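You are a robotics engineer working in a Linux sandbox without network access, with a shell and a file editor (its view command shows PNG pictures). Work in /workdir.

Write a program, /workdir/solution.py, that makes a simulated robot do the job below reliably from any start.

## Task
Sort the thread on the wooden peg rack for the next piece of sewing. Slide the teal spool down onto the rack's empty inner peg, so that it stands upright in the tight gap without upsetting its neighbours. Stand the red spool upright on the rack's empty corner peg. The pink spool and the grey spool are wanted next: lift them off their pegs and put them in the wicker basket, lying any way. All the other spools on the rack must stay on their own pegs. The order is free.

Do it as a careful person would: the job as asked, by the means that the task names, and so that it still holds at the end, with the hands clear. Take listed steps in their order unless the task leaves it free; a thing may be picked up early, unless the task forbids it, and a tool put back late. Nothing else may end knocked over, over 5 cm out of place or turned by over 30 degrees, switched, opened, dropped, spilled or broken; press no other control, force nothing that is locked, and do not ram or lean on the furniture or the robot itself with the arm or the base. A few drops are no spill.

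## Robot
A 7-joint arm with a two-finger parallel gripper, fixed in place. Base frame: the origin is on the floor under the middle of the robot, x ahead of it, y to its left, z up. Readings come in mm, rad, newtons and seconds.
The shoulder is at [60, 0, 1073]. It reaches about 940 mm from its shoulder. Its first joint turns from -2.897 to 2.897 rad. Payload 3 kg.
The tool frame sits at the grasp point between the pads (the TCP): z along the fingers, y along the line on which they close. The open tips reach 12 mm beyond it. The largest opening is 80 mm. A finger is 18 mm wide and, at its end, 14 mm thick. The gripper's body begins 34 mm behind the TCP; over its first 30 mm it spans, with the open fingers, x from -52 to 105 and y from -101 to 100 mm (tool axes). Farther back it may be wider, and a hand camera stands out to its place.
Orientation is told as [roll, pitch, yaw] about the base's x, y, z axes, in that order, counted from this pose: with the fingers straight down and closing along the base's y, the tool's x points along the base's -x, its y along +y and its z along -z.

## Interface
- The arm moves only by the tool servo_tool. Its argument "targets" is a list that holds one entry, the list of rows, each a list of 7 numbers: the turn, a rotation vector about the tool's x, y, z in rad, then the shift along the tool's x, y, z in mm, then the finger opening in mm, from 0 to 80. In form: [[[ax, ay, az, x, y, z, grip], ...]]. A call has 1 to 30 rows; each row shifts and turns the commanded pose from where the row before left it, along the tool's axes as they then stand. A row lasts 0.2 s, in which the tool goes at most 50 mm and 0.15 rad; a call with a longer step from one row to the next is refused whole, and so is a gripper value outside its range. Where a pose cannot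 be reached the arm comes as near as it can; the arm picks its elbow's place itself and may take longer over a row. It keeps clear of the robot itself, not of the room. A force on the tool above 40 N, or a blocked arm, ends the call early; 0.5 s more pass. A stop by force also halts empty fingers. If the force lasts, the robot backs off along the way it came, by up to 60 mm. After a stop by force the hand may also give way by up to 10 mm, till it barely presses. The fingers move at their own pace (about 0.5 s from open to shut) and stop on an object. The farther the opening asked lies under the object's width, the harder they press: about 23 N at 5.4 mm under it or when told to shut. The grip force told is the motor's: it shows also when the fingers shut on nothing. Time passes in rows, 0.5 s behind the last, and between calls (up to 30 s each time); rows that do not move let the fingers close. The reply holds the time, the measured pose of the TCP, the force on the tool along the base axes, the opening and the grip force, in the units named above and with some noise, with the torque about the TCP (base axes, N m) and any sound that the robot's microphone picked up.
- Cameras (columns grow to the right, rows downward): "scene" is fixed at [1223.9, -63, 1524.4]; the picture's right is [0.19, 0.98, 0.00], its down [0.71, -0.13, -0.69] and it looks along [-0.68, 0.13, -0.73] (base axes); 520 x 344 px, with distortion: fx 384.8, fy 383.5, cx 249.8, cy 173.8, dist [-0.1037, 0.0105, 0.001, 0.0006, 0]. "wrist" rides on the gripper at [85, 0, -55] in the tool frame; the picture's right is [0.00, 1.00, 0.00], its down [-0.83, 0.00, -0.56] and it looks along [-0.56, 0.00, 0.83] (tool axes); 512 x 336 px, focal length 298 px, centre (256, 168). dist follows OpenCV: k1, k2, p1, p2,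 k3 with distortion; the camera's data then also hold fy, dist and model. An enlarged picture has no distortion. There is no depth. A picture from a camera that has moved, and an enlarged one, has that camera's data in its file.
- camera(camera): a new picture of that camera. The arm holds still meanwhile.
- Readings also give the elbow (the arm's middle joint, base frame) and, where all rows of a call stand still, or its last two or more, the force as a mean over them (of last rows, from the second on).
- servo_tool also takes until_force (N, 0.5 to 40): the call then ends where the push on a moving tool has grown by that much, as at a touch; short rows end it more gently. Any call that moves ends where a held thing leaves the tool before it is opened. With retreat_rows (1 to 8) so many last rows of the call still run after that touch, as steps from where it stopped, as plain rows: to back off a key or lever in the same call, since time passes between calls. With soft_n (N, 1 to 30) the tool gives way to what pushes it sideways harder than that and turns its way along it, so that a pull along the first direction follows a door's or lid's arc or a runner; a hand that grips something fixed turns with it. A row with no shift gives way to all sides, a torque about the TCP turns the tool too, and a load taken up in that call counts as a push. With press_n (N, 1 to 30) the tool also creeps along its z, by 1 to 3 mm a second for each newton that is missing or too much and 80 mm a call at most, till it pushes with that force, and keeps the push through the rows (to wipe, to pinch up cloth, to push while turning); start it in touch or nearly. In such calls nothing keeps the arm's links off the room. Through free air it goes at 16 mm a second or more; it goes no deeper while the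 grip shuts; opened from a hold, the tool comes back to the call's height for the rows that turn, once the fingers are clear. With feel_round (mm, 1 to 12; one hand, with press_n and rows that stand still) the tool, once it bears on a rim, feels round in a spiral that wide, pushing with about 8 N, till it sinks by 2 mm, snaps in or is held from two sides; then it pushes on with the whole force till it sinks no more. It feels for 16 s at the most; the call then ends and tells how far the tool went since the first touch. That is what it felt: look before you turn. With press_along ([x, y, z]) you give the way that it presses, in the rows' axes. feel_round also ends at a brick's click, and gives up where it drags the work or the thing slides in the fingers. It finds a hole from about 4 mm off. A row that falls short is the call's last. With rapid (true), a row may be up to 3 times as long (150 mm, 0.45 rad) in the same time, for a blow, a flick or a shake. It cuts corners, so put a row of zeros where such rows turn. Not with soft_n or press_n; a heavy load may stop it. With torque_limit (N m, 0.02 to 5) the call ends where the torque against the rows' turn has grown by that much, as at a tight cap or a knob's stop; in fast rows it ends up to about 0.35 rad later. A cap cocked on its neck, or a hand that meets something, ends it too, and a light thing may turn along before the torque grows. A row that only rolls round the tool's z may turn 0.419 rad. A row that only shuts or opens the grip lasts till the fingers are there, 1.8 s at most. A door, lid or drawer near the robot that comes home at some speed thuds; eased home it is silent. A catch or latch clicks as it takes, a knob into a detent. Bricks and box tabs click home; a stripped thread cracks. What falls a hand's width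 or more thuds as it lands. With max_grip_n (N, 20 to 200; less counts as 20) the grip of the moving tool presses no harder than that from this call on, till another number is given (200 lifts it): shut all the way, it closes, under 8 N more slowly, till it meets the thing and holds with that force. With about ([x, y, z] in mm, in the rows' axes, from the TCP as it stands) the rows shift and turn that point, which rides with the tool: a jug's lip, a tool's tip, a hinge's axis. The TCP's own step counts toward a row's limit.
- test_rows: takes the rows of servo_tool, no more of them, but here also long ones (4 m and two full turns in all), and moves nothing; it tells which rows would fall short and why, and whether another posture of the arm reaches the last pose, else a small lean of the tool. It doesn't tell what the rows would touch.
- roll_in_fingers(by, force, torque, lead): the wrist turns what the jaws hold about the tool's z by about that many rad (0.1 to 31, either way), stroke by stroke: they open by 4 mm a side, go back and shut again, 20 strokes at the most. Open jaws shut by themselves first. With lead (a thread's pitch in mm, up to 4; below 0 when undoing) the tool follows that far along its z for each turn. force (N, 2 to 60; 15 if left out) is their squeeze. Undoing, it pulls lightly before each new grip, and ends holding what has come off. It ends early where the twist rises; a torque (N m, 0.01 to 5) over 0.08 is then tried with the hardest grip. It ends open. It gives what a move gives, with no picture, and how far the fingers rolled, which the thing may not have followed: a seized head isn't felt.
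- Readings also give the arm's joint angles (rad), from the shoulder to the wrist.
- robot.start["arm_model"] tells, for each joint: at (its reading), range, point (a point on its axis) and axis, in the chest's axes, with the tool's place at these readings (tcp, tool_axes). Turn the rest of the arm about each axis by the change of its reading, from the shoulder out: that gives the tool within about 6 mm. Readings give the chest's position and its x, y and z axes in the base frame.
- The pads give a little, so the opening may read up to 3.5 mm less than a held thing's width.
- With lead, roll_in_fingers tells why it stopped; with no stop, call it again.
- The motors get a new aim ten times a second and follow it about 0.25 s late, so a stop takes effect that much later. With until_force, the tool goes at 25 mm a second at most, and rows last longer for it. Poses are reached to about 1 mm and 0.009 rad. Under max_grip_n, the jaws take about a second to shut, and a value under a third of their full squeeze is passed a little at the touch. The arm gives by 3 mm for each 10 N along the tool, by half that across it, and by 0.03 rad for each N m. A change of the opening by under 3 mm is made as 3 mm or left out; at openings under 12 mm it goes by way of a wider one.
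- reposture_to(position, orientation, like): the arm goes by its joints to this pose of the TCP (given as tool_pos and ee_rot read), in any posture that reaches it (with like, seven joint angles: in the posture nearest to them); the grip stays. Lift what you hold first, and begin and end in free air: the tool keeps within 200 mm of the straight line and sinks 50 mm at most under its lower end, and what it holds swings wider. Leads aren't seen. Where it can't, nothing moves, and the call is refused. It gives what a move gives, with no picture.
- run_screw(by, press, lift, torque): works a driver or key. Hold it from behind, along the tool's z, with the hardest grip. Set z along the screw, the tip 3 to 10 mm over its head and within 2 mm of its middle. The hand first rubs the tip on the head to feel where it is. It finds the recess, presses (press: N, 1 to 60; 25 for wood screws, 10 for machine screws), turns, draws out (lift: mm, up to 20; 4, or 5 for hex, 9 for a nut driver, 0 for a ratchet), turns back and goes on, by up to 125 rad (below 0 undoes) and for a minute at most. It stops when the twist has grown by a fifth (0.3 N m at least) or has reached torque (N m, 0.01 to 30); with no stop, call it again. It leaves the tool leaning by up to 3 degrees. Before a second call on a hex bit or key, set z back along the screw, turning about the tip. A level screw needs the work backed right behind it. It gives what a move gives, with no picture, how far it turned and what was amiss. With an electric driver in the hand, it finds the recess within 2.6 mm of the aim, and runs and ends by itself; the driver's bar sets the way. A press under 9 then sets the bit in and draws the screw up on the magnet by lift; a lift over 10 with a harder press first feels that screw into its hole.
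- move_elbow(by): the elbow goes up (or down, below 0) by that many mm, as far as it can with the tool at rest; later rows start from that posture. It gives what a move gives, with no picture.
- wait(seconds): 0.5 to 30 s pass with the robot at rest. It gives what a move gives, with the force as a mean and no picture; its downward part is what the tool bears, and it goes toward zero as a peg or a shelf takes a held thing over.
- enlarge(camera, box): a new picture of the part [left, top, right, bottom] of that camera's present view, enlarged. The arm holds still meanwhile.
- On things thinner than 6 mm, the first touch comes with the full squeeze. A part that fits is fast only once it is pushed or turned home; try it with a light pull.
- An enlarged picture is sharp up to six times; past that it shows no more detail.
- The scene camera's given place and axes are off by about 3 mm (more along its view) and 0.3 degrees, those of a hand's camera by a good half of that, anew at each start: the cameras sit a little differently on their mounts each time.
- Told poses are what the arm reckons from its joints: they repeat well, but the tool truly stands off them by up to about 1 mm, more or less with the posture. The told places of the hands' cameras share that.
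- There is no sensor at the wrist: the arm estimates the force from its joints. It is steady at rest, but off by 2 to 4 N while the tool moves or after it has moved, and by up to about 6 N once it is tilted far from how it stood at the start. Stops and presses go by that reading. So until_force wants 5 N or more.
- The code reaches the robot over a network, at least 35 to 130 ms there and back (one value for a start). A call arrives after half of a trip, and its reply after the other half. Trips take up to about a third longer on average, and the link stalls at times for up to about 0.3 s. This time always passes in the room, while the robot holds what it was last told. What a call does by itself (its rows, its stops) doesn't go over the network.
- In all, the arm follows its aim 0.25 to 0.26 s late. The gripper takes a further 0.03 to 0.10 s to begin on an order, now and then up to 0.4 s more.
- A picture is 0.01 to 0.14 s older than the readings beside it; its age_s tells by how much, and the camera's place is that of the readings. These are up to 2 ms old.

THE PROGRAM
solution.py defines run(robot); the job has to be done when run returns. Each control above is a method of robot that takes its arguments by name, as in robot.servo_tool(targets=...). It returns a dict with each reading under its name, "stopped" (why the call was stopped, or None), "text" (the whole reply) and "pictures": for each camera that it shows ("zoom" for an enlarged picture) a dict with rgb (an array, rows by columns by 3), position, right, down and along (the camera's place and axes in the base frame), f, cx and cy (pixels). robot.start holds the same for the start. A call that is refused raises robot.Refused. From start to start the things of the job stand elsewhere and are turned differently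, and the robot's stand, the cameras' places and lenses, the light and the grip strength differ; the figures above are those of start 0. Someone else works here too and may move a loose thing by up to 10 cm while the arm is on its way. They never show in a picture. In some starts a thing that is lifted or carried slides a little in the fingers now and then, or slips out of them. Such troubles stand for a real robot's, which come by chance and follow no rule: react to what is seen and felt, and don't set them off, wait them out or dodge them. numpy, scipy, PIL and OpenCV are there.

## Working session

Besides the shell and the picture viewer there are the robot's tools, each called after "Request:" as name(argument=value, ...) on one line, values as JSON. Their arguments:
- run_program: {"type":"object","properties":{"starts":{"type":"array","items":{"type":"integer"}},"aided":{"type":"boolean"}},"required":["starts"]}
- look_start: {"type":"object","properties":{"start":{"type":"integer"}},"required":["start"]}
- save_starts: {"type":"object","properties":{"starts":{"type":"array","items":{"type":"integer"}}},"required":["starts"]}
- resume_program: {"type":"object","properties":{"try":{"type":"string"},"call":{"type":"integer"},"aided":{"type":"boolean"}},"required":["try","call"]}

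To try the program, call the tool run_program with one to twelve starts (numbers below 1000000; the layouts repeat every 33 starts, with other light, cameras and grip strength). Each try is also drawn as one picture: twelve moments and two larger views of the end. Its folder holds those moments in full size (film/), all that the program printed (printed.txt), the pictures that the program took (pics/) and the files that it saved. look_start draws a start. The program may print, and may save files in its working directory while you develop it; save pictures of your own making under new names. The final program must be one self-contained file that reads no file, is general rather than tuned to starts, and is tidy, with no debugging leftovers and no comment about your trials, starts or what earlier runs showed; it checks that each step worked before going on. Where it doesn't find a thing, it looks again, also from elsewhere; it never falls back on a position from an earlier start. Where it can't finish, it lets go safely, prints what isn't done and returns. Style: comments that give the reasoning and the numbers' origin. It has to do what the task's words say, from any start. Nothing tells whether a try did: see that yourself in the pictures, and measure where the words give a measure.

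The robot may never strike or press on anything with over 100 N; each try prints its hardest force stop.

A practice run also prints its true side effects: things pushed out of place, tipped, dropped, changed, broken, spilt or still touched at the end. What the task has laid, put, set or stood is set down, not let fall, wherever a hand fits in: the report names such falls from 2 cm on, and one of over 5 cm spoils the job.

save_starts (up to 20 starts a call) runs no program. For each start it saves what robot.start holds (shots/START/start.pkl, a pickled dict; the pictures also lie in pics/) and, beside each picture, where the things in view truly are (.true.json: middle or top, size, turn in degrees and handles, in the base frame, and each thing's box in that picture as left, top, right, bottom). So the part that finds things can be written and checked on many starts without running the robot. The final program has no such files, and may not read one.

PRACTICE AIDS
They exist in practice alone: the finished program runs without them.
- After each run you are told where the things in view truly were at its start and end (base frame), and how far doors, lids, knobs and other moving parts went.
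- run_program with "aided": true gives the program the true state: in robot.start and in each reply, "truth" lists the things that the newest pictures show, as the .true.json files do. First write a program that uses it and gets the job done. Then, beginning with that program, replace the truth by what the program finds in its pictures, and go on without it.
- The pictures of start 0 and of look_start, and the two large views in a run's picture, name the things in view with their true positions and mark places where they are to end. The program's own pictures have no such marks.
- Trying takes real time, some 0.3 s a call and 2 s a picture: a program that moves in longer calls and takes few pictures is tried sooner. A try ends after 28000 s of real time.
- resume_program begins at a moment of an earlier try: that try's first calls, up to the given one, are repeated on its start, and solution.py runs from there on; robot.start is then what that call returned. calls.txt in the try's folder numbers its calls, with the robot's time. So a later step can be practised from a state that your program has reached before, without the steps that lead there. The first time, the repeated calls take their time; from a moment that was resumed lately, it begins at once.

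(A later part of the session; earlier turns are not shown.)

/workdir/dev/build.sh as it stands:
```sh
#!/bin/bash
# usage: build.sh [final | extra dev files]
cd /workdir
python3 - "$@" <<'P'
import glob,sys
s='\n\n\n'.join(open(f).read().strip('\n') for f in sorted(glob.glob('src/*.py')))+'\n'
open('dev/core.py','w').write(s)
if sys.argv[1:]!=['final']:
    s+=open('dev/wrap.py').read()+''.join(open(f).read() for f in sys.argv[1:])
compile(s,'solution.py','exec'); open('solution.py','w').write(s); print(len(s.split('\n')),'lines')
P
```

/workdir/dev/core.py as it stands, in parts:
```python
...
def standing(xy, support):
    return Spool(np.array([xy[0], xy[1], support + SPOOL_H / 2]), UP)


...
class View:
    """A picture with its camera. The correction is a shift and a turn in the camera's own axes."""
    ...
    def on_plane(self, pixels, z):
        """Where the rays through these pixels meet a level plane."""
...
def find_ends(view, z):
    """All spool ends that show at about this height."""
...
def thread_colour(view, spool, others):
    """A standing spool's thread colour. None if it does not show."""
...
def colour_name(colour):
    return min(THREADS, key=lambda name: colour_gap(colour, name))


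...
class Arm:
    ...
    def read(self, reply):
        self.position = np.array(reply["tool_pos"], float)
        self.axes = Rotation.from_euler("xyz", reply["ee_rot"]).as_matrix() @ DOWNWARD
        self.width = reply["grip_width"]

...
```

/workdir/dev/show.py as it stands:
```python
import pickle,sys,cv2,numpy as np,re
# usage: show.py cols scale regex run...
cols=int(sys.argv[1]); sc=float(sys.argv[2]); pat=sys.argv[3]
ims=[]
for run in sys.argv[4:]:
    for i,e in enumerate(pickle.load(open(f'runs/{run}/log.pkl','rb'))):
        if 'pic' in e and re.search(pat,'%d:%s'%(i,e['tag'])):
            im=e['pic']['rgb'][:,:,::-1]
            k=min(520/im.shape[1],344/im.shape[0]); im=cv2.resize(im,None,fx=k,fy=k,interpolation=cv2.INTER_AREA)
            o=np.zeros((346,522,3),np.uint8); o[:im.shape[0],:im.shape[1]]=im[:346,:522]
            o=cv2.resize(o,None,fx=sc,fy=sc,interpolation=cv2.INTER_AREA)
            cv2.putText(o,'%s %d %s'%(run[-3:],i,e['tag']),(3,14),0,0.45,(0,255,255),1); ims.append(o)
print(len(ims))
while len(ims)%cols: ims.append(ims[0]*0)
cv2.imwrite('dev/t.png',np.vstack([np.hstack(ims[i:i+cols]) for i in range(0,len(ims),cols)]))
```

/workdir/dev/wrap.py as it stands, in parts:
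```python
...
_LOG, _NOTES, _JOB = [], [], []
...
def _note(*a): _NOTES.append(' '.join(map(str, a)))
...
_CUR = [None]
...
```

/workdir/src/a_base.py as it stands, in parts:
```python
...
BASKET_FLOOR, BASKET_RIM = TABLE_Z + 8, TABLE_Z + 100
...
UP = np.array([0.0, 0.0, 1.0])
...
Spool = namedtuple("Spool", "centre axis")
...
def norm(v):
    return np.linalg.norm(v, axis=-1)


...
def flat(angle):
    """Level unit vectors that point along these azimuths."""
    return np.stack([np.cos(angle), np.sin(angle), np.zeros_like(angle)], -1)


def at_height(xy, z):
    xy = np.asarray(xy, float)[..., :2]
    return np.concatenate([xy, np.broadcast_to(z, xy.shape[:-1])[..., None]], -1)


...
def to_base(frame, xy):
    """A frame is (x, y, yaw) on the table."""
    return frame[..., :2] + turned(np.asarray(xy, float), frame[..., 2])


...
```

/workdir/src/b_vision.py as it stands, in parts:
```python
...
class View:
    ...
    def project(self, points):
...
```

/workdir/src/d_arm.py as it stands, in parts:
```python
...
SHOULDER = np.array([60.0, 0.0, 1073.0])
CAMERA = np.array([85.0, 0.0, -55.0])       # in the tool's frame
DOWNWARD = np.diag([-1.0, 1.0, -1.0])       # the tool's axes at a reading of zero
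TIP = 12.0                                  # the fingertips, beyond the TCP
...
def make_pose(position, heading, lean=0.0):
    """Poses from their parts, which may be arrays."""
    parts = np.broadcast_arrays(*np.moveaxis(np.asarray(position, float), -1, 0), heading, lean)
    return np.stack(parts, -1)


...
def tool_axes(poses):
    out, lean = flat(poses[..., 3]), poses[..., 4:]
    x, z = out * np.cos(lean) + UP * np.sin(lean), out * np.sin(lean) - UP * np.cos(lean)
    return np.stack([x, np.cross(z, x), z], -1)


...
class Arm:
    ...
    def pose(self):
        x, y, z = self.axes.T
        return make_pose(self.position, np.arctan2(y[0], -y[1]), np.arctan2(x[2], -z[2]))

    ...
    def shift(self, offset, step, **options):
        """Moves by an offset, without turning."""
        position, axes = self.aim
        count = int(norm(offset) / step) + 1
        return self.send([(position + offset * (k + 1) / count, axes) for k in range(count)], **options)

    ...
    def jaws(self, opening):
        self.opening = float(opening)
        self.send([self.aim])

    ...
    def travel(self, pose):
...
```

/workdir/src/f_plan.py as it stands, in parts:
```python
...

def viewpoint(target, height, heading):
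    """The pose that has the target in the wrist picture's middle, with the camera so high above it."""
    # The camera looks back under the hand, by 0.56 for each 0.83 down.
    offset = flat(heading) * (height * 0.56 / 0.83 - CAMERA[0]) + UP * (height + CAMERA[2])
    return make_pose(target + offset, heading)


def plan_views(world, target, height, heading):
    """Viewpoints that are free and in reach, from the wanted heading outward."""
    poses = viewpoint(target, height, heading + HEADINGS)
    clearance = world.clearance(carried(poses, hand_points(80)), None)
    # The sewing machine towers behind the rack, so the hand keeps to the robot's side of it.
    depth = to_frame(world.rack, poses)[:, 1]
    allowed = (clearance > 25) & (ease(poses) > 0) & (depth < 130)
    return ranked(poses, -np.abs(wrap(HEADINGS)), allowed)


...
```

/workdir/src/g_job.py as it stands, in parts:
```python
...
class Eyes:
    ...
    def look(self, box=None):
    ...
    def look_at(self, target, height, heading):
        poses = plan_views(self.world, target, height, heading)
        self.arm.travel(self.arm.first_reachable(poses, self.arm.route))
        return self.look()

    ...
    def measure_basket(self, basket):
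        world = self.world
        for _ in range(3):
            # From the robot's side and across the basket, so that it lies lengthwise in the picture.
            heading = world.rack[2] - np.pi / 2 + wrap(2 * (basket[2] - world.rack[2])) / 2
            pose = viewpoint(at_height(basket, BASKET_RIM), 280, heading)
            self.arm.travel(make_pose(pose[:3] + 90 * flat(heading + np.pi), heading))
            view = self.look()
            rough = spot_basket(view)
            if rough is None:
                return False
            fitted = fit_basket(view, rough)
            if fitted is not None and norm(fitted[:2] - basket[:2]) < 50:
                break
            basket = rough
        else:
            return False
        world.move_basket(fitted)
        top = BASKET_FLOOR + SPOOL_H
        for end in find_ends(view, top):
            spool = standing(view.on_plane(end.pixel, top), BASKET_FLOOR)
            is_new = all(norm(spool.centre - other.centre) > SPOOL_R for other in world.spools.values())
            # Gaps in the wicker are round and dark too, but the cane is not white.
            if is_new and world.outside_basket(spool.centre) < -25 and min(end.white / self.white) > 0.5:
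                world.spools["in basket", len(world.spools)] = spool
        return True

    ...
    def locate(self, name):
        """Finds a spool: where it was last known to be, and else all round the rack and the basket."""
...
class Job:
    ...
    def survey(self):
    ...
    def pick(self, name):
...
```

View /workdir/dev/t.png

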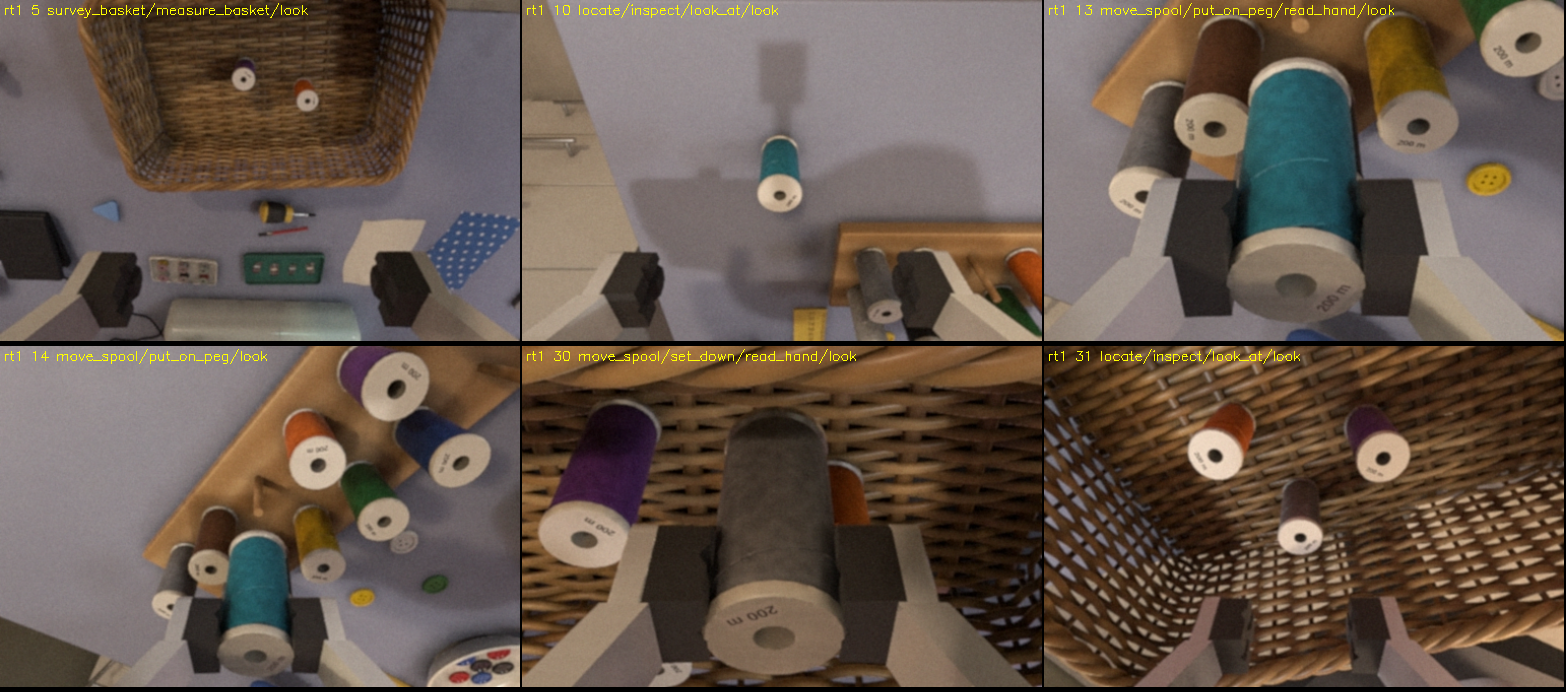

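```bash
cd /workdir && cat > dev/t6.py <<'E'
import pickle
exec(open('dev/core.py').read())
np.set_printoptions(precision=2,suppress=True,linewidth=200)
L=pickle.load(open('runs/010_start1/log.pkl','rb'))
for i in range(len(L)-1):
    if L[i]['tag'].endswith('read_hand/look') and L[i+1]['tag'].endswith('peg/look'):
        a=L[i]['pic']['rgb'].astype(float); b=L[i+1]['pic']['rgb'][150:336,156:356].astype(float); print(a.shape,a.mean((0,1)),b.mean((0,1)),L[i+1]['pic']['rgb'].mean((0,1)))
for i,e in enumerate(L[:40]):
    if e['pic']['rgb'].shape[1]==512: print(i,e['pic']['rgb'].mean((0,1)).round(),end='; ')
print()
for i in (1,2,3,5,31):
    v=View(L[i]['pic'],L[-1]['cor'])
    z=812 if i<5 else 806
    for x in find_ends(v,z):
        sp=standing(v.on_plane(x.pixel,z),z-48); c=thread_colour(v,sp,[])
        if c is not None and min(x.white)>90 and (i>3 or colour_name(c/x.white)=='grey'): print(i,sp.centre.round(),x.white,c,c/x.white,colour_name(c/x.white))
E
python3 dev/t6.py
```

```text
(336, 512, 3) [110.04 100.94  91.81] [95.1  87.28 76.39] [118.11 105.54  98.56]
(336, 512, 3) [113.83  94.8   91.96] [104.16  83.36  79.56] [109.94  95.95  92.19]
1 [129. 116. 113.]; 2 [128. 114. 106.]; 3 [107.  95.  91.]; 5 [91. 79. 74.]; 6 [106.  92.  85.]; 7 [122. 109. 101.]; 8 [103.  90.  82.]; 9 [119. 105. 102.]; 10 [131. 119. 113.]; 11 [122. 109. 102.]; 12 [128. 117. 115.]; 13 [110. 101.  92.]; 14 [118. 106.  99.]; 15 [116. 103.  96.]; 16 [116. 101.  97.]; 17 [120. 106. 101.]; 18 [110.  96.  92.]; 19 [114.  95.  92.]; 20 [110.  96.  92.]; 21 [113. 101.  98.]; 22 [112.  99.  93.]; 23 [108.  95.  91.]; 24 [108.  94.  88.]; 25 [90. 63. 47.]; 26 [87. 65. 48.]; 27 [117. 104.  96.]; 28 [129. 116. 109.]; 29 [125. 112. 105.]; 30 [83. 62. 46.]; 31 [89. 65. 47.]; 32 [108.  94.  87.]; 33 [112.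  97.  89.]; 34 [113.  98.  92.]; 35 [119. 101.  90.]; 36 [111.  97.  89.]; 37 [106.  89.  80.]; 38 [103.  90.  82.]; 39 [108.  94.  86.]; 
1 [797.   4. 788.] [225.58 203.34 178.74] [104.77  95.32  88.08] [0.46 0.47 0.49] grey
1 [829.  37. 788.] [220.86 199.78 175.61] [128.9  113.67  99.28] [0.58 0.57 0.57] grey
2 [801.  66. 788.] [219.78 198.67 173.75] [27.95 22.05 16.51] [0.13 0.11 0.1 ] grey
2 [797.   5. 788.] [222.   201.15 176.64] [86.26 76.3  69.12] [0.39 0.38 0.39] grey
2 [829.  37. 788.] [215.11 193.32 168.42] [101.63  88.02  76.47] [0.47 0.46 0.45] grey
2 [954. 108. 788.] [104.16  97.61 107.24] [116.7  109.93 116.29] [1.12 1.13 1.08] grey
3 [801.  66. 788.] [201.07 181.84 160.16] [39.05 29.49 22.36] [0.19 0.16 0.14] grey
5 [300. 350. 782.] [172.46 152.25 134.4 ] [50.41 28.99 41.88] [0.29 0.19 0.31] purple
5 [263. 416. 782.] [172.56 152.61 135.61] [104.95  44.31  11.85] [0.61 0.29 0.09] orange
31 [300. 351. 782.] [208.19 177.08 147.75] [53.25 24.43 38.09] [0.26 0.14 0.26] purple
31 [264. 416. 782.] [235.45 212.25 190.64] [100.1   39.85  12.75] [0.43 0.19 0.07] orange
31 [243. 361. 782.] [228.69 204.38 182.06] [58.85 39.3  34.43] [0.26 0.19 0.19] pink
```

```bash
cd /workdir && python3 - <<'E'
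s=open('src/f_plan.py').read()
a=s.index('def viewpoint'); b=s.index('def plan_views')
s=s[:a]+'''def viewpoint(target, height, heading, lean=0.0):
    """The pose that has the target in the wrist picture's middle, with the camera so high above it."""
    axes = tool_axes(make_pose(target, heading, lean))
    sight = axes @ CAMERA_SIGHT
    return make_pose(target + sight * height / sight[..., 2:] - axes @ CAMERA, heading, lean)


'''+s[b:]
open('src/f_plan.py','w').write(s)
s=open('src/d_arm.py').read()
s=s.replace('''CAMERA = np.array([85.0, 0.0, -55.0])       # in the tool's frame
''','''CAMERA, CAMERA_SIGHT = np.array([85.0, 0.0, -55.0]), np.array([-0.56, 0.0, 0.83])   # tool's frame
''')
open('src/d_arm.py','w').write(s)
s=open('src/g_job.py').read()
s=s.replace('''            pose = viewpoint(at_height(basket, BASKET_RIM), 280, heading)
            self.arm.travel(make_pose(pose[:3] + 90 * flat(heading + np.pi), heading))
''','''            # The lean makes the camera look nearly straight down, so that the rim is the outline.
            self.arm.travel(viewpoint(at_height(basket, BASKET_RIM), 320, heading, np.radians(22)))
''')
open('src/g_job.py','w').write(s)
E
cat > dev/exp_drop.py <<'E'

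def _things(t): return t['things'] if isinstance(t, dict) else t
def _run(robot):
    job = Job(robot); job.survey(); arm, w, eyes = job.arm, job.world, job.eyes
    rng = np.random.default_rng(int(abs(robot.start['tool_pos'][0]) * 10))
    # pictures for telling grey from white
    t = at_height(to_base(w.rack, (100, 0)), 800)
    for turn in (0, -0.8):
        eyes.look_at(t, 130, w.rack[2] + turn); _LOG[-1]['tag'] = 'neutral'
        eyes.look([156, 100, 356, 236]); _LOG[-1]['tag'] = 'neutral z'
    places = ['table', 'near', 'rack', 'basket']; rng.shuffle(places)
    for name, place in zip(['teal', 'red', 'pink', 'grey'], places):
        _CUR[0] = name
        try:
            if eyes.locate(name) is None: continue
            job.pick(name)
            lean = rng.uniform(0.4, 0.7); h = w.rack[2] + rng.uniform(-2.5, 0.5)
            xy, z = {'table': (to_base(w.rack, (rng.uniform(-100, 150), -120)), 812), 'near': (to_base(w.rack, (rng.uniform(-100, 100), -75)), 815),
                     'rack': (to_base(w.rack, (rng.choice([20, -100, 0]) + rng.uniform(-8, 8), rng.uniform(-30, 20))), 868), 'basket': (to_base(w.basket, (rng.choice([-95, 90]), rng.uniform(-30, 30))), 900)}[place]
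            if place in ('rack', 'basket'): lean = rng.uniform(0, .3)
            p = make_pose(at_height(xy - 20 * np.sin(lean) * flat(h)[:2], z), h, lean)
            arm.shift(UP * 110, 20); arm.travel(p); arm.jaws(60); job.held = None; arm.shift(UP * 100, 30); robot.wait(seconds=2)
        except Setback as e:
            _note('setback', e); arm.jaws(60); arm.shift(UP * 60, 30); continue
        w.spools.pop(name)
        eyes.look_at(at_height(xy, 760), 300, w.rack[2] - np.pi / 2); _LOG[-1]['tag'] = 'far ' + place
        sp = [x for x in _things(_LOG[-1]['truth']) if x['name'] == 'thread spool' and all(norm(np.array(x['centre']) - o.centre) > 6 for o in w.spools.values())]
        sp = sorted(sp, key=lambda x: norm(np.array(x['centre'][:2]) - xy))
        print(name, place, sp[:1])
        if not sp or sp[0]['centre'][2] < 700: continue
        c = np.array(sp[0]['centre'], float); _LOG[-1]['c'] = c
        for hgt, turn in ((300, np.pi), (150, 0), (150, -np.pi / 2), (150, np.pi), (130, np.pi / 2)):
            try: v = eyes.look_at(c + rng.uniform(-20, 20, 3) * (1, 1, 0), hgt, w.rack[2] + turn)
            except Setback: continue
            _LOG[-1]['tag'] = ('far ' if hgt > 200 else 'close ') + place; _LOG[-1]['c'] = c
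            if hgt < 200 and turn in (0, np.pi):
                u = v.project(c); eyes.look([int(np.clip(u[0] - 75, 0, 362)), int(np.clip(u[1] - 50, 0, 236)), int(np.clip(u[0] + 75, 150, 512)), int(np.clip(u[1] + 50, 100, 336))]); _LOG[-1]['tag'] = 'zoom ' + place; _LOG[-1]['c'] = c
        w.spools[name + 'x'] = Spool(c, UP)
E
dev/build.sh dev/exp_drop.py
```

```text
1552 lines
```

Request:
run_program(starts=[1,2,4,5], aided=true)

```text
start 1: the program ran to its end; ended at 220 s after 156 calls; force stops 0; side effects: thread teal tipped; picture: runs/011_start1/film.png
truly, at the start (base frame, mm): thread spool middle [784.0, -108.0, 774.0], turned -164.0 degrees; front free rack peg top [740.0, 62.0, 764.0], turned -45.0 degrees; thread spool middle [518.0, 124.0, 774.0], turned -73.0 degrees; back free rack peg top [688.0, 179.0, 764.0], turned -45.0 degrees; thread spool middle [655.0, 147.0, 788.0], turned -165.0 degrees; sewing basket middle [295.0, 376.0, 800.0], turned -40.0 degrees; thread spool middle [797.0, 5.0, 788.0], turned 35.0 degrees; thread spool middle [712.0, 90.0, 788.0], turned -85.0 degrees; thread spool middle [769.0, 34.0, 788.0], turned -5.0 degrees; thread spool middle [300.0, 351.0, 782.0], turned -83.0 degrees; thread spool middle [264.0, 417.0, 782.0], turned -130.0 degrees
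truly, at the end (base frame, mm): thread spool middle [670.0, -20.0, 761.0], turned 90.0 degrees; front free rack peg top [740.0, 61.0, 764.0], turned -45.0 degrees; thread spool middle [518.0, 124.0, 774.0], turned -73.0 degrees; back free rack peg top [687.0, 179.0, 764.0], turned -45.0 degrees; thread spool middle [695.0, -50.0, 761.0], turned -77.0 degrees; sewing basket middle [295.0, 376.0, 800.0], turned -40.0 degrees; thread spool middle [734.0, 84.0, 788.0], turned -48.0 degrees; thread spool middle [711.0, 90.0, 788.0], turned -87.0 degrees; thread spool middle [768.0, 33.0, 788.0], turned -5.0 degrees; thread spool middle [744.0, 122.0, 788.0], turned 35.0 degrees; thread spool middle [773.0, 94.0, 788.0], turned 75.0 degrees; thread spool middle [683.0, 118.0, 788.0], turned -125.0 degrees; thread spool middle [716.0, 151.0, 788.0], turned -5.0 degrees; thread spool middle [801.0, 66.0, 788.0], turned 115.0 degrees; thread rack middle [742.0, 92.0, 776.0], turned -45.0 degrees; thread spool middle [829.0, 38.0, 788.0], turned 155.0 degrees
truly, parts that move: speed pedal turns from 0 (shut) to 8 (open) degrees: -0 at the start, -0 to -0 on the way, -0 at the end
teal near [{'name': 'thread spool', 'centre': [670.0, -20.0, 761.0], 'size': [24.0, 24.0, 48.0], 'yaw': 90.0, 'tilt': 90, 'foot_top_z': [745.0, 777.0]}]
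pink table [{'name': 'thread spool', 'centre': [695.0, -50.0, 761.0], 'size': [24.0, 24.0, 48.0], 'yaw': -77.0, 'tilt': 90, 'foot_top_z': [745.0, 777.0]}]
grey rack [{'name': 'thread spool', 'centre': [734.0, 84.0, 788.0], 'size': [24.0, 24.0, 48.0], 'yaw': -48.0, 'tilt': 0, 'foot_top_z': [764.0, 812.0]}]

start 2: the program ran to its end; ended at 227 s after 162 calls; force stops 0; side effects: thread teal tipped; thread red was dropped, not set down; picture: runs/011_start2/film.png
truly, at the start (base frame, mm): thread spool middle [592.0, -8.0, 774.0], turned -17.0 degrees; front free rack peg top [670.0, 62.0, 764.0], turned -45.0 degrees; thread spool middle [658.0, -102.0, 774.0], turned 70.0 degrees; back free rack peg top [617.0, 179.0, 764.0], turned -45.0 degrees; thread spool middle [585.0, 147.0, 788.0], turned -165.0 degrees; sewing basket middle [353.0, 325.0, 800.0], turned -45.0 degrees; thread spool middle [726.0, 5.0, 788.0], turned 35.0 degrees; thread spool middle [641.0, 90.0, 788.0], turned -85.0 degrees; thread spool middle [698.0, 34.0, 788.0], turned -5.0 degrees; thread spool middle [327.0, 369.0, 782.0], turned -135.0 degrees; thread spool middle [357.0, 301.0, 782.0], turned -88.0 degrees; stubby screwdriver middle [338.0, 564.0, 766.0], turned 127.0 degrees; tailors chalk middle [560.0, 371.0, 753.0], turned -20.0 degrees; lint brush middle [377.0, 598.0, 753.0], turned -31.0 degrees; empty bobbin middle [546.0, 566.0, 760.0], turned 48.0 degrees; empty bobbin middle [571.0, 538.0, 760.0], turned 79.0 degrees
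truly, at the end (base frame, mm): thread spool middle [708.0, -99.0, 761.0], turned -96.0 degrees; front free rack peg top [670.0, 62.0, 764.0], turned -45.0 degrees; thread spool middle [707.0, 61.0, 788.0], turned 55.0 degrees; back free rack peg top [617.0, 179.0, 764.0], turned -45.0 degrees; thread spool middle [398.0, 241.0, 769.0], turned 145.0 degrees; sewing basket middle [353.0, 325.0, 800.0], turned -45.0 degrees; thread spool middle [629.0, -37.0, 761.0], turned -135.0 degrees; thread spool middle [641.0, 90.0, 788.0], turned -85.0 degrees; thread spool middle [698.0, 32.0, 788.0], turned -6.0 degrees; thread rack middle [672.0, 92.0, 776.0], turned -45.0 degrees; thread spool middle [613.0, 118.0, 788.0], turned -125.0 degrees; thread spool middle [731.0, 66.0, 788.0], turned 115.0 degrees; thread spool middle [702.0, 95.0, 788.0], turned 75.0 degrees; thread spool middle [759.0, 38.0, 788.0], turned 155.0 degrees; thread spool middle [674.0, 122.0, 788.0], turned 35.0 degrees; thread spool middle [646.0, 151.0, 788.0], turned -5.0 degrees
truly, parts that move: speed pedal turns from 0 (shut) to 8 (open) degrees: -0 at the start, -0 to -0 on the way, -0 at the end
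teal table [{'name': 'thread spool', 'centre': [708.0, -99.0, 761.0], 'size': [24.0, 24.0, 48.0], 'yaw': -96.0, 'tilt': 90, 'foot_top_z': [745.0, 777.0]}]
red rack [{'name': 'thread spool', 'centre': [707.0, 61.0, 788.0], 'size': [24.0, 24.0, 48.0], 'yaw': 55.0, 'tilt': 0, 'foot_top_z': [764.0, 812.0]}]
pink basket [{'name': 'thread spool', 'centre': [398.0, 241.0, 769.0], 'size': [24.0, 24.0, 48.0], 'yaw': 145.0, 'tilt': 90, 'foot_top_z': [753.0, 785.0]}]
grey near [{'name': 'thread spool', 'centre': [629.0, -37.0, 761.0], 'size': [24.0, 24.0, 48.0], 'yaw': -135.0, 'tilt': 90, 'foot_top_z': [745.0, 777.0]}]

start 4: the program ran to its end; ended at 240 s after 170 calls; force stops 0; side effects: thread red tipped; thread teal tipped; picture: runs/011_start4/film.png
truly, at the start (base frame, mm): thread spool middle [699.0, -45.0, 774.0], turned 130.0 degrees; front free rack peg top [740.0, 132.0, 764.0], turned -45.0 degrees; thread spool middle [637.0, 84.0, 774.0], turned 150.0 degrees; back free rack peg top [688.0, 250.0, 764.0], turned -45.0 degrees; thread spool middle [655.0, 217.0, 788.0], turned -165.0 degrees; sewing basket middle [350.0, 387.0, 800.0], turned -45.0 degrees; thread spool middle [797.0, 76.0, 788.0], turned 35.0 degrees; thread spool middle [712.0, 161.0, 788.0], turned -85.0 degrees; thread spool middle [769.0, 104.0, 788.0], turned -5.0 degrees; thread spool middle [353.0, 362.0, 782.0], turned -88.0 degrees; thread spool middle [323.0, 431.0, 782.0], turned -135.0 degrees; tailors chalk middle [630.0, 442.0, 753.0], turned -20.0 degrees; thread spool middle [684.0, 189.0, 788.0], turned -125.0 degrees; thread spool middle [716.0, 221.0, 788.0], turned -5.0 degrees
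truly, at the end (base frame, mm): thread spool middle [663.0, 85.0, 761.0], turned 162.0 degrees; front free rack peg top [741.0, 133.0, 764.0], turned -45.0 degrees; thread spool middle [747.0, 115.0, 775.0], turned 152.0 degrees; back free rack peg top [689.0, 250.0, 764.0], turned -45.0 degrees; thread spool middle [623.0, 138.0, 761.0], turned 23.0 degrees; sewing basket middle [350.0, 387.0, 800.0], turned -45.0 degrees; thread spool middle [272.0, 366.0, 769.0], turned -143.0 degrees; thread spool middle [713.0, 161.0, 788.0], turned -82.0 degrees; thread spool middle [770.0, 104.0, 788.0], turned -6.0 degrees; thread spool middle [323.0, 431.0, 782.0], turned -135.0 degrees; thread spool middle [353.0, 362.0, 782.0], turned -88.0 degrees; lint brush middle [448.0, 669.0, 753.0], turned -31.0 degrees; tailors chalk middle [630.0, 442.0, 753.0], turned -20.0 degrees; straight stitch foot middle [543.0, 706.0, 756.0], turned -56.0 degrees; empty bobbin middle [617.0, 637.0, 760.0], turned 48.0 degrees; accessory tray middle [509.0, 742.0, 756.0], turned -42.0 degrees
truly, parts that move: speed pedal turns from 0 (shut) to 8 (open) degrees: -0 at the start, -0 to -0 on the way, -0 at the end
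teal table [{'name': 'thread spool', 'centre': [663.0, 85.0, 761.0], 'size': [24.0, 24.0, 48.0], 'yaw': 162.0, 'tilt': 90, 'foot_top_z': [745.0, 777.0]}]
red rack [{'name': 'thread spool', 'centre': [747.0, 114.0, 775.0], 'size': [24.0, 24.0, 48.0], 'yaw': 152.0, 'tilt': 90, 'foot_top_z': [759.0, 791.0]}]
pink near [{'name': 'thread spool', 'centre': [623.0, 138.0, 761.0], 'size': [24.0, 24.0, 48.0], 'yaw': 23.0, 'tilt': 90, 'foot_top_z': [745.0, 777.0]}]
grey basket [{'name': 'thread spool', 'centre': [272.0, 366.0, 769.0], 'size': [24.0, 24.0, 48.0], 'yaw': -143.0, 'tilt': 90, 'foot_top_z': [753.0, 785.0]}]

start 5: the program ran to its end; ended at 258 s after 176 calls; force stops 0; side effects: thread red tipped; thread teal tipped; thread red was dropped, not set down; thread teal was dropped, not set down; picture: runs/011_start5/film.png
truly, at the start (base frame, mm): thread spool middle [751.0, -57.0, 774.0], turned 36.0 degrees; front free rack peg top [670.0, 62.0, 764.0], turned -45.0 degrees; thread spool middle [604.0, -88.0, 774.0], turned -96.0 degrees; back free rack peg top [617.0, 179.0, 764.0], turned -45.0 degrees; thread spool middle [585.0, 146.0, 788.0], turned -165.0 degrees; sewing basket middle [272.0, 389.0, 800.0], turned 146.0 degrees; thread spool middle [726.0, 5.0, 788.0], turned 35.0 degrees; thread spool middle [641.0, 90.0, 788.0], turned -85.0 degrees; thread spool middle [698.0, 33.0, 788.0], turned -5.0 degrees; thread spool middle [613.0, 118.0, 788.0], turned -125.0 degrees; thread spool middle [646.0, 151.0, 788.0], turned -5.0 degrees; thread spool middle [674.0, 122.0, 788.0], turned 35.0 degrees; thread spool middle [702.0, 94.0, 788.0], turned 75.0 degrees; thread rack middle [672.0, 92.0, 776.0], turned -45.0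 degrees; thread spool middle [730.0, 66.0, 788.0], turned 115.0 degrees
truly, at the end (base frame, mm): thread spool middle [543.0, -2.0, 761.0], turned 173.0 degrees; front free rack peg top [670.0, 62.0, 764.0], turned -45.0 degrees; thread spool middle [206.0, 398.0, 769.0], turned 36.0 degrees; thread spool middle [620.0, 55.0, 769.0], turned 78.0 degrees; sewing basket middle [272.0, 389.0, 800.0], turned 146.0 degrees; thread spool middle [634.0, -41.0, 761.0], turned 29.0 degrees; thread spool middle [642.0, 91.0, 788.0], turned -85.0 degrees; thread spool middle [698.0, 34.0, 788.0], turned -5.0 degrees; thread spool middle [731.0, 66.0, 788.0], turned 115.0 degrees; thread rack middle [673.0, 93.0, 776.0], turned -45.0 degrees; thread spool middle [759.0, 38.0, 788.0], turned 155.0 degrees; button middle [799.0, 141.0, 752.0], turned -15.0 degrees; button middle [788.0, 202.0, 752.0], turned -45.0 degrees; speed pedal middle [714.0, 318.0, 779.0], turned to -0.0 degrees (shut 0.0, open 8.0); ruler middle [926.0, 156.0, 751.0], turned 47.0 degrees; button middle [893.0, 251.0, 759.0], turned 155.0 degrees
truly, parts that move: length dial turns from 0 (shut) to 220 (open) degrees: 110 at the start, 110 to 110 on the way, 110 at the end; speed pedal turns from 0 (shut) to 8 (open) degrees: -0 at the start, -0 to -0 on the way, -0 at the end
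teal rack [{'name': 'thread spool', 'centre': [543.0, -2.0, 761.0], 'size': [24.0, 24.0, 48.0], 'yaw': 173.0, 'tilt': 90, 'foot_top_z': [745.0, 777.0]}]
red basket [{'name': 'thread spool', 'centre': [206.0, 398.0, 769.0], 'size': [24.0, 24.0, 48.0], 'yaw': 36.0, 'tilt': 90, 'foot_top_z': [753.0, 785.0]}]
pink near [{'name': 'thread spool', 'centre': [620.0, 55.0, 769.0], 'size': [24.0, 24.0, 48.0], 'yaw': 78.0, 'tilt': 69, 'foot_top_z': [745.0, 793.0]}]
grey table [{'name': 'thread spool', 'centre': [634.0, -41.0, 761.0], 'size': [24.0, 24.0, 48.0], 'yaw': 29.0, 'tilt': 90, 'foot_top_z': [745.0, 777.0]}]
```

```bash
cd /workdir && python3 dev/show.py 6 0.55 'zoom' 011_start1 011_start2 011_start4 011_start5; grep -n -A6 'locate red\|SETBACK\|setback' runs/011_start1/notes.txt | cut -c1-170 | head -40
```

```text
26
30:locate red -> S([518.  123.5 774. ] [0.0, 0.0, 1.0]) 
31-  #24 mv look_at/travel/follow/send 36.8 [814.6, 19.4, 874.7] F [-0.5, 0.7, 1.4] g 80.1 0.0 
32-  #25 PIC 10 look_at/look
33-  #26 PIC 11 look
34-  #28 mv look_at/travel/follow/send 39.8 [812.5, 18.9, 875.7] F [-1.8, 0.1, 1.1] g 80.1 0.1 
35-  #29 PIC 12 look_at/look
36-  #30 PIC 13 look
--
84:locate red -> S([518.1 123.4 774. ] [0.0, 0.0, 1.0]) 
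85-  #79 mv pick/travel/follow/send 112.5 [518.6, 123.7, 883.5] F [-1.3, -0.2, 0.4] g 49.8 0.0 
86-  #80 PIC 28 pick/recheck/look
87-    fit (S([513.4 123.2 764.6] [-0.005, 0.001, 1.0]), 0.38)
88:recheck SETBACK the red spool is not where it was
89:pick SETBACK the red spool is not where it was
90:setback the red spool is not where it was
91-  #81 mv jaws/send 113.7 [518.0, 124.0, 883.8] F [-0.9, 0.3, 0.3] g 59.7 0.0 
92-  #82 mv shift/send 115.0 [518.0, 123.5, 944.0] F [-1.8, -0.3, 0.7] g 59.7 0.2 
93-  #84 mv ocate/inspect/look_at/travel/follow/send 117.2 [671.3, 147.6, 882.4] F [-1.7, -0.1, 1.1] g 59.7 0.2 
94-  #85 PIC 29 locate/inspect/look_at/look
95-inspect pink [654.81, 145.92, 788.0] -> S([654.9 146.3 788. ] [0.0, 0.0, 1.0]) 
96-locate pink -> S([654.9 146.3 788. ] [0.0, 0.0, 1.0]) 
```

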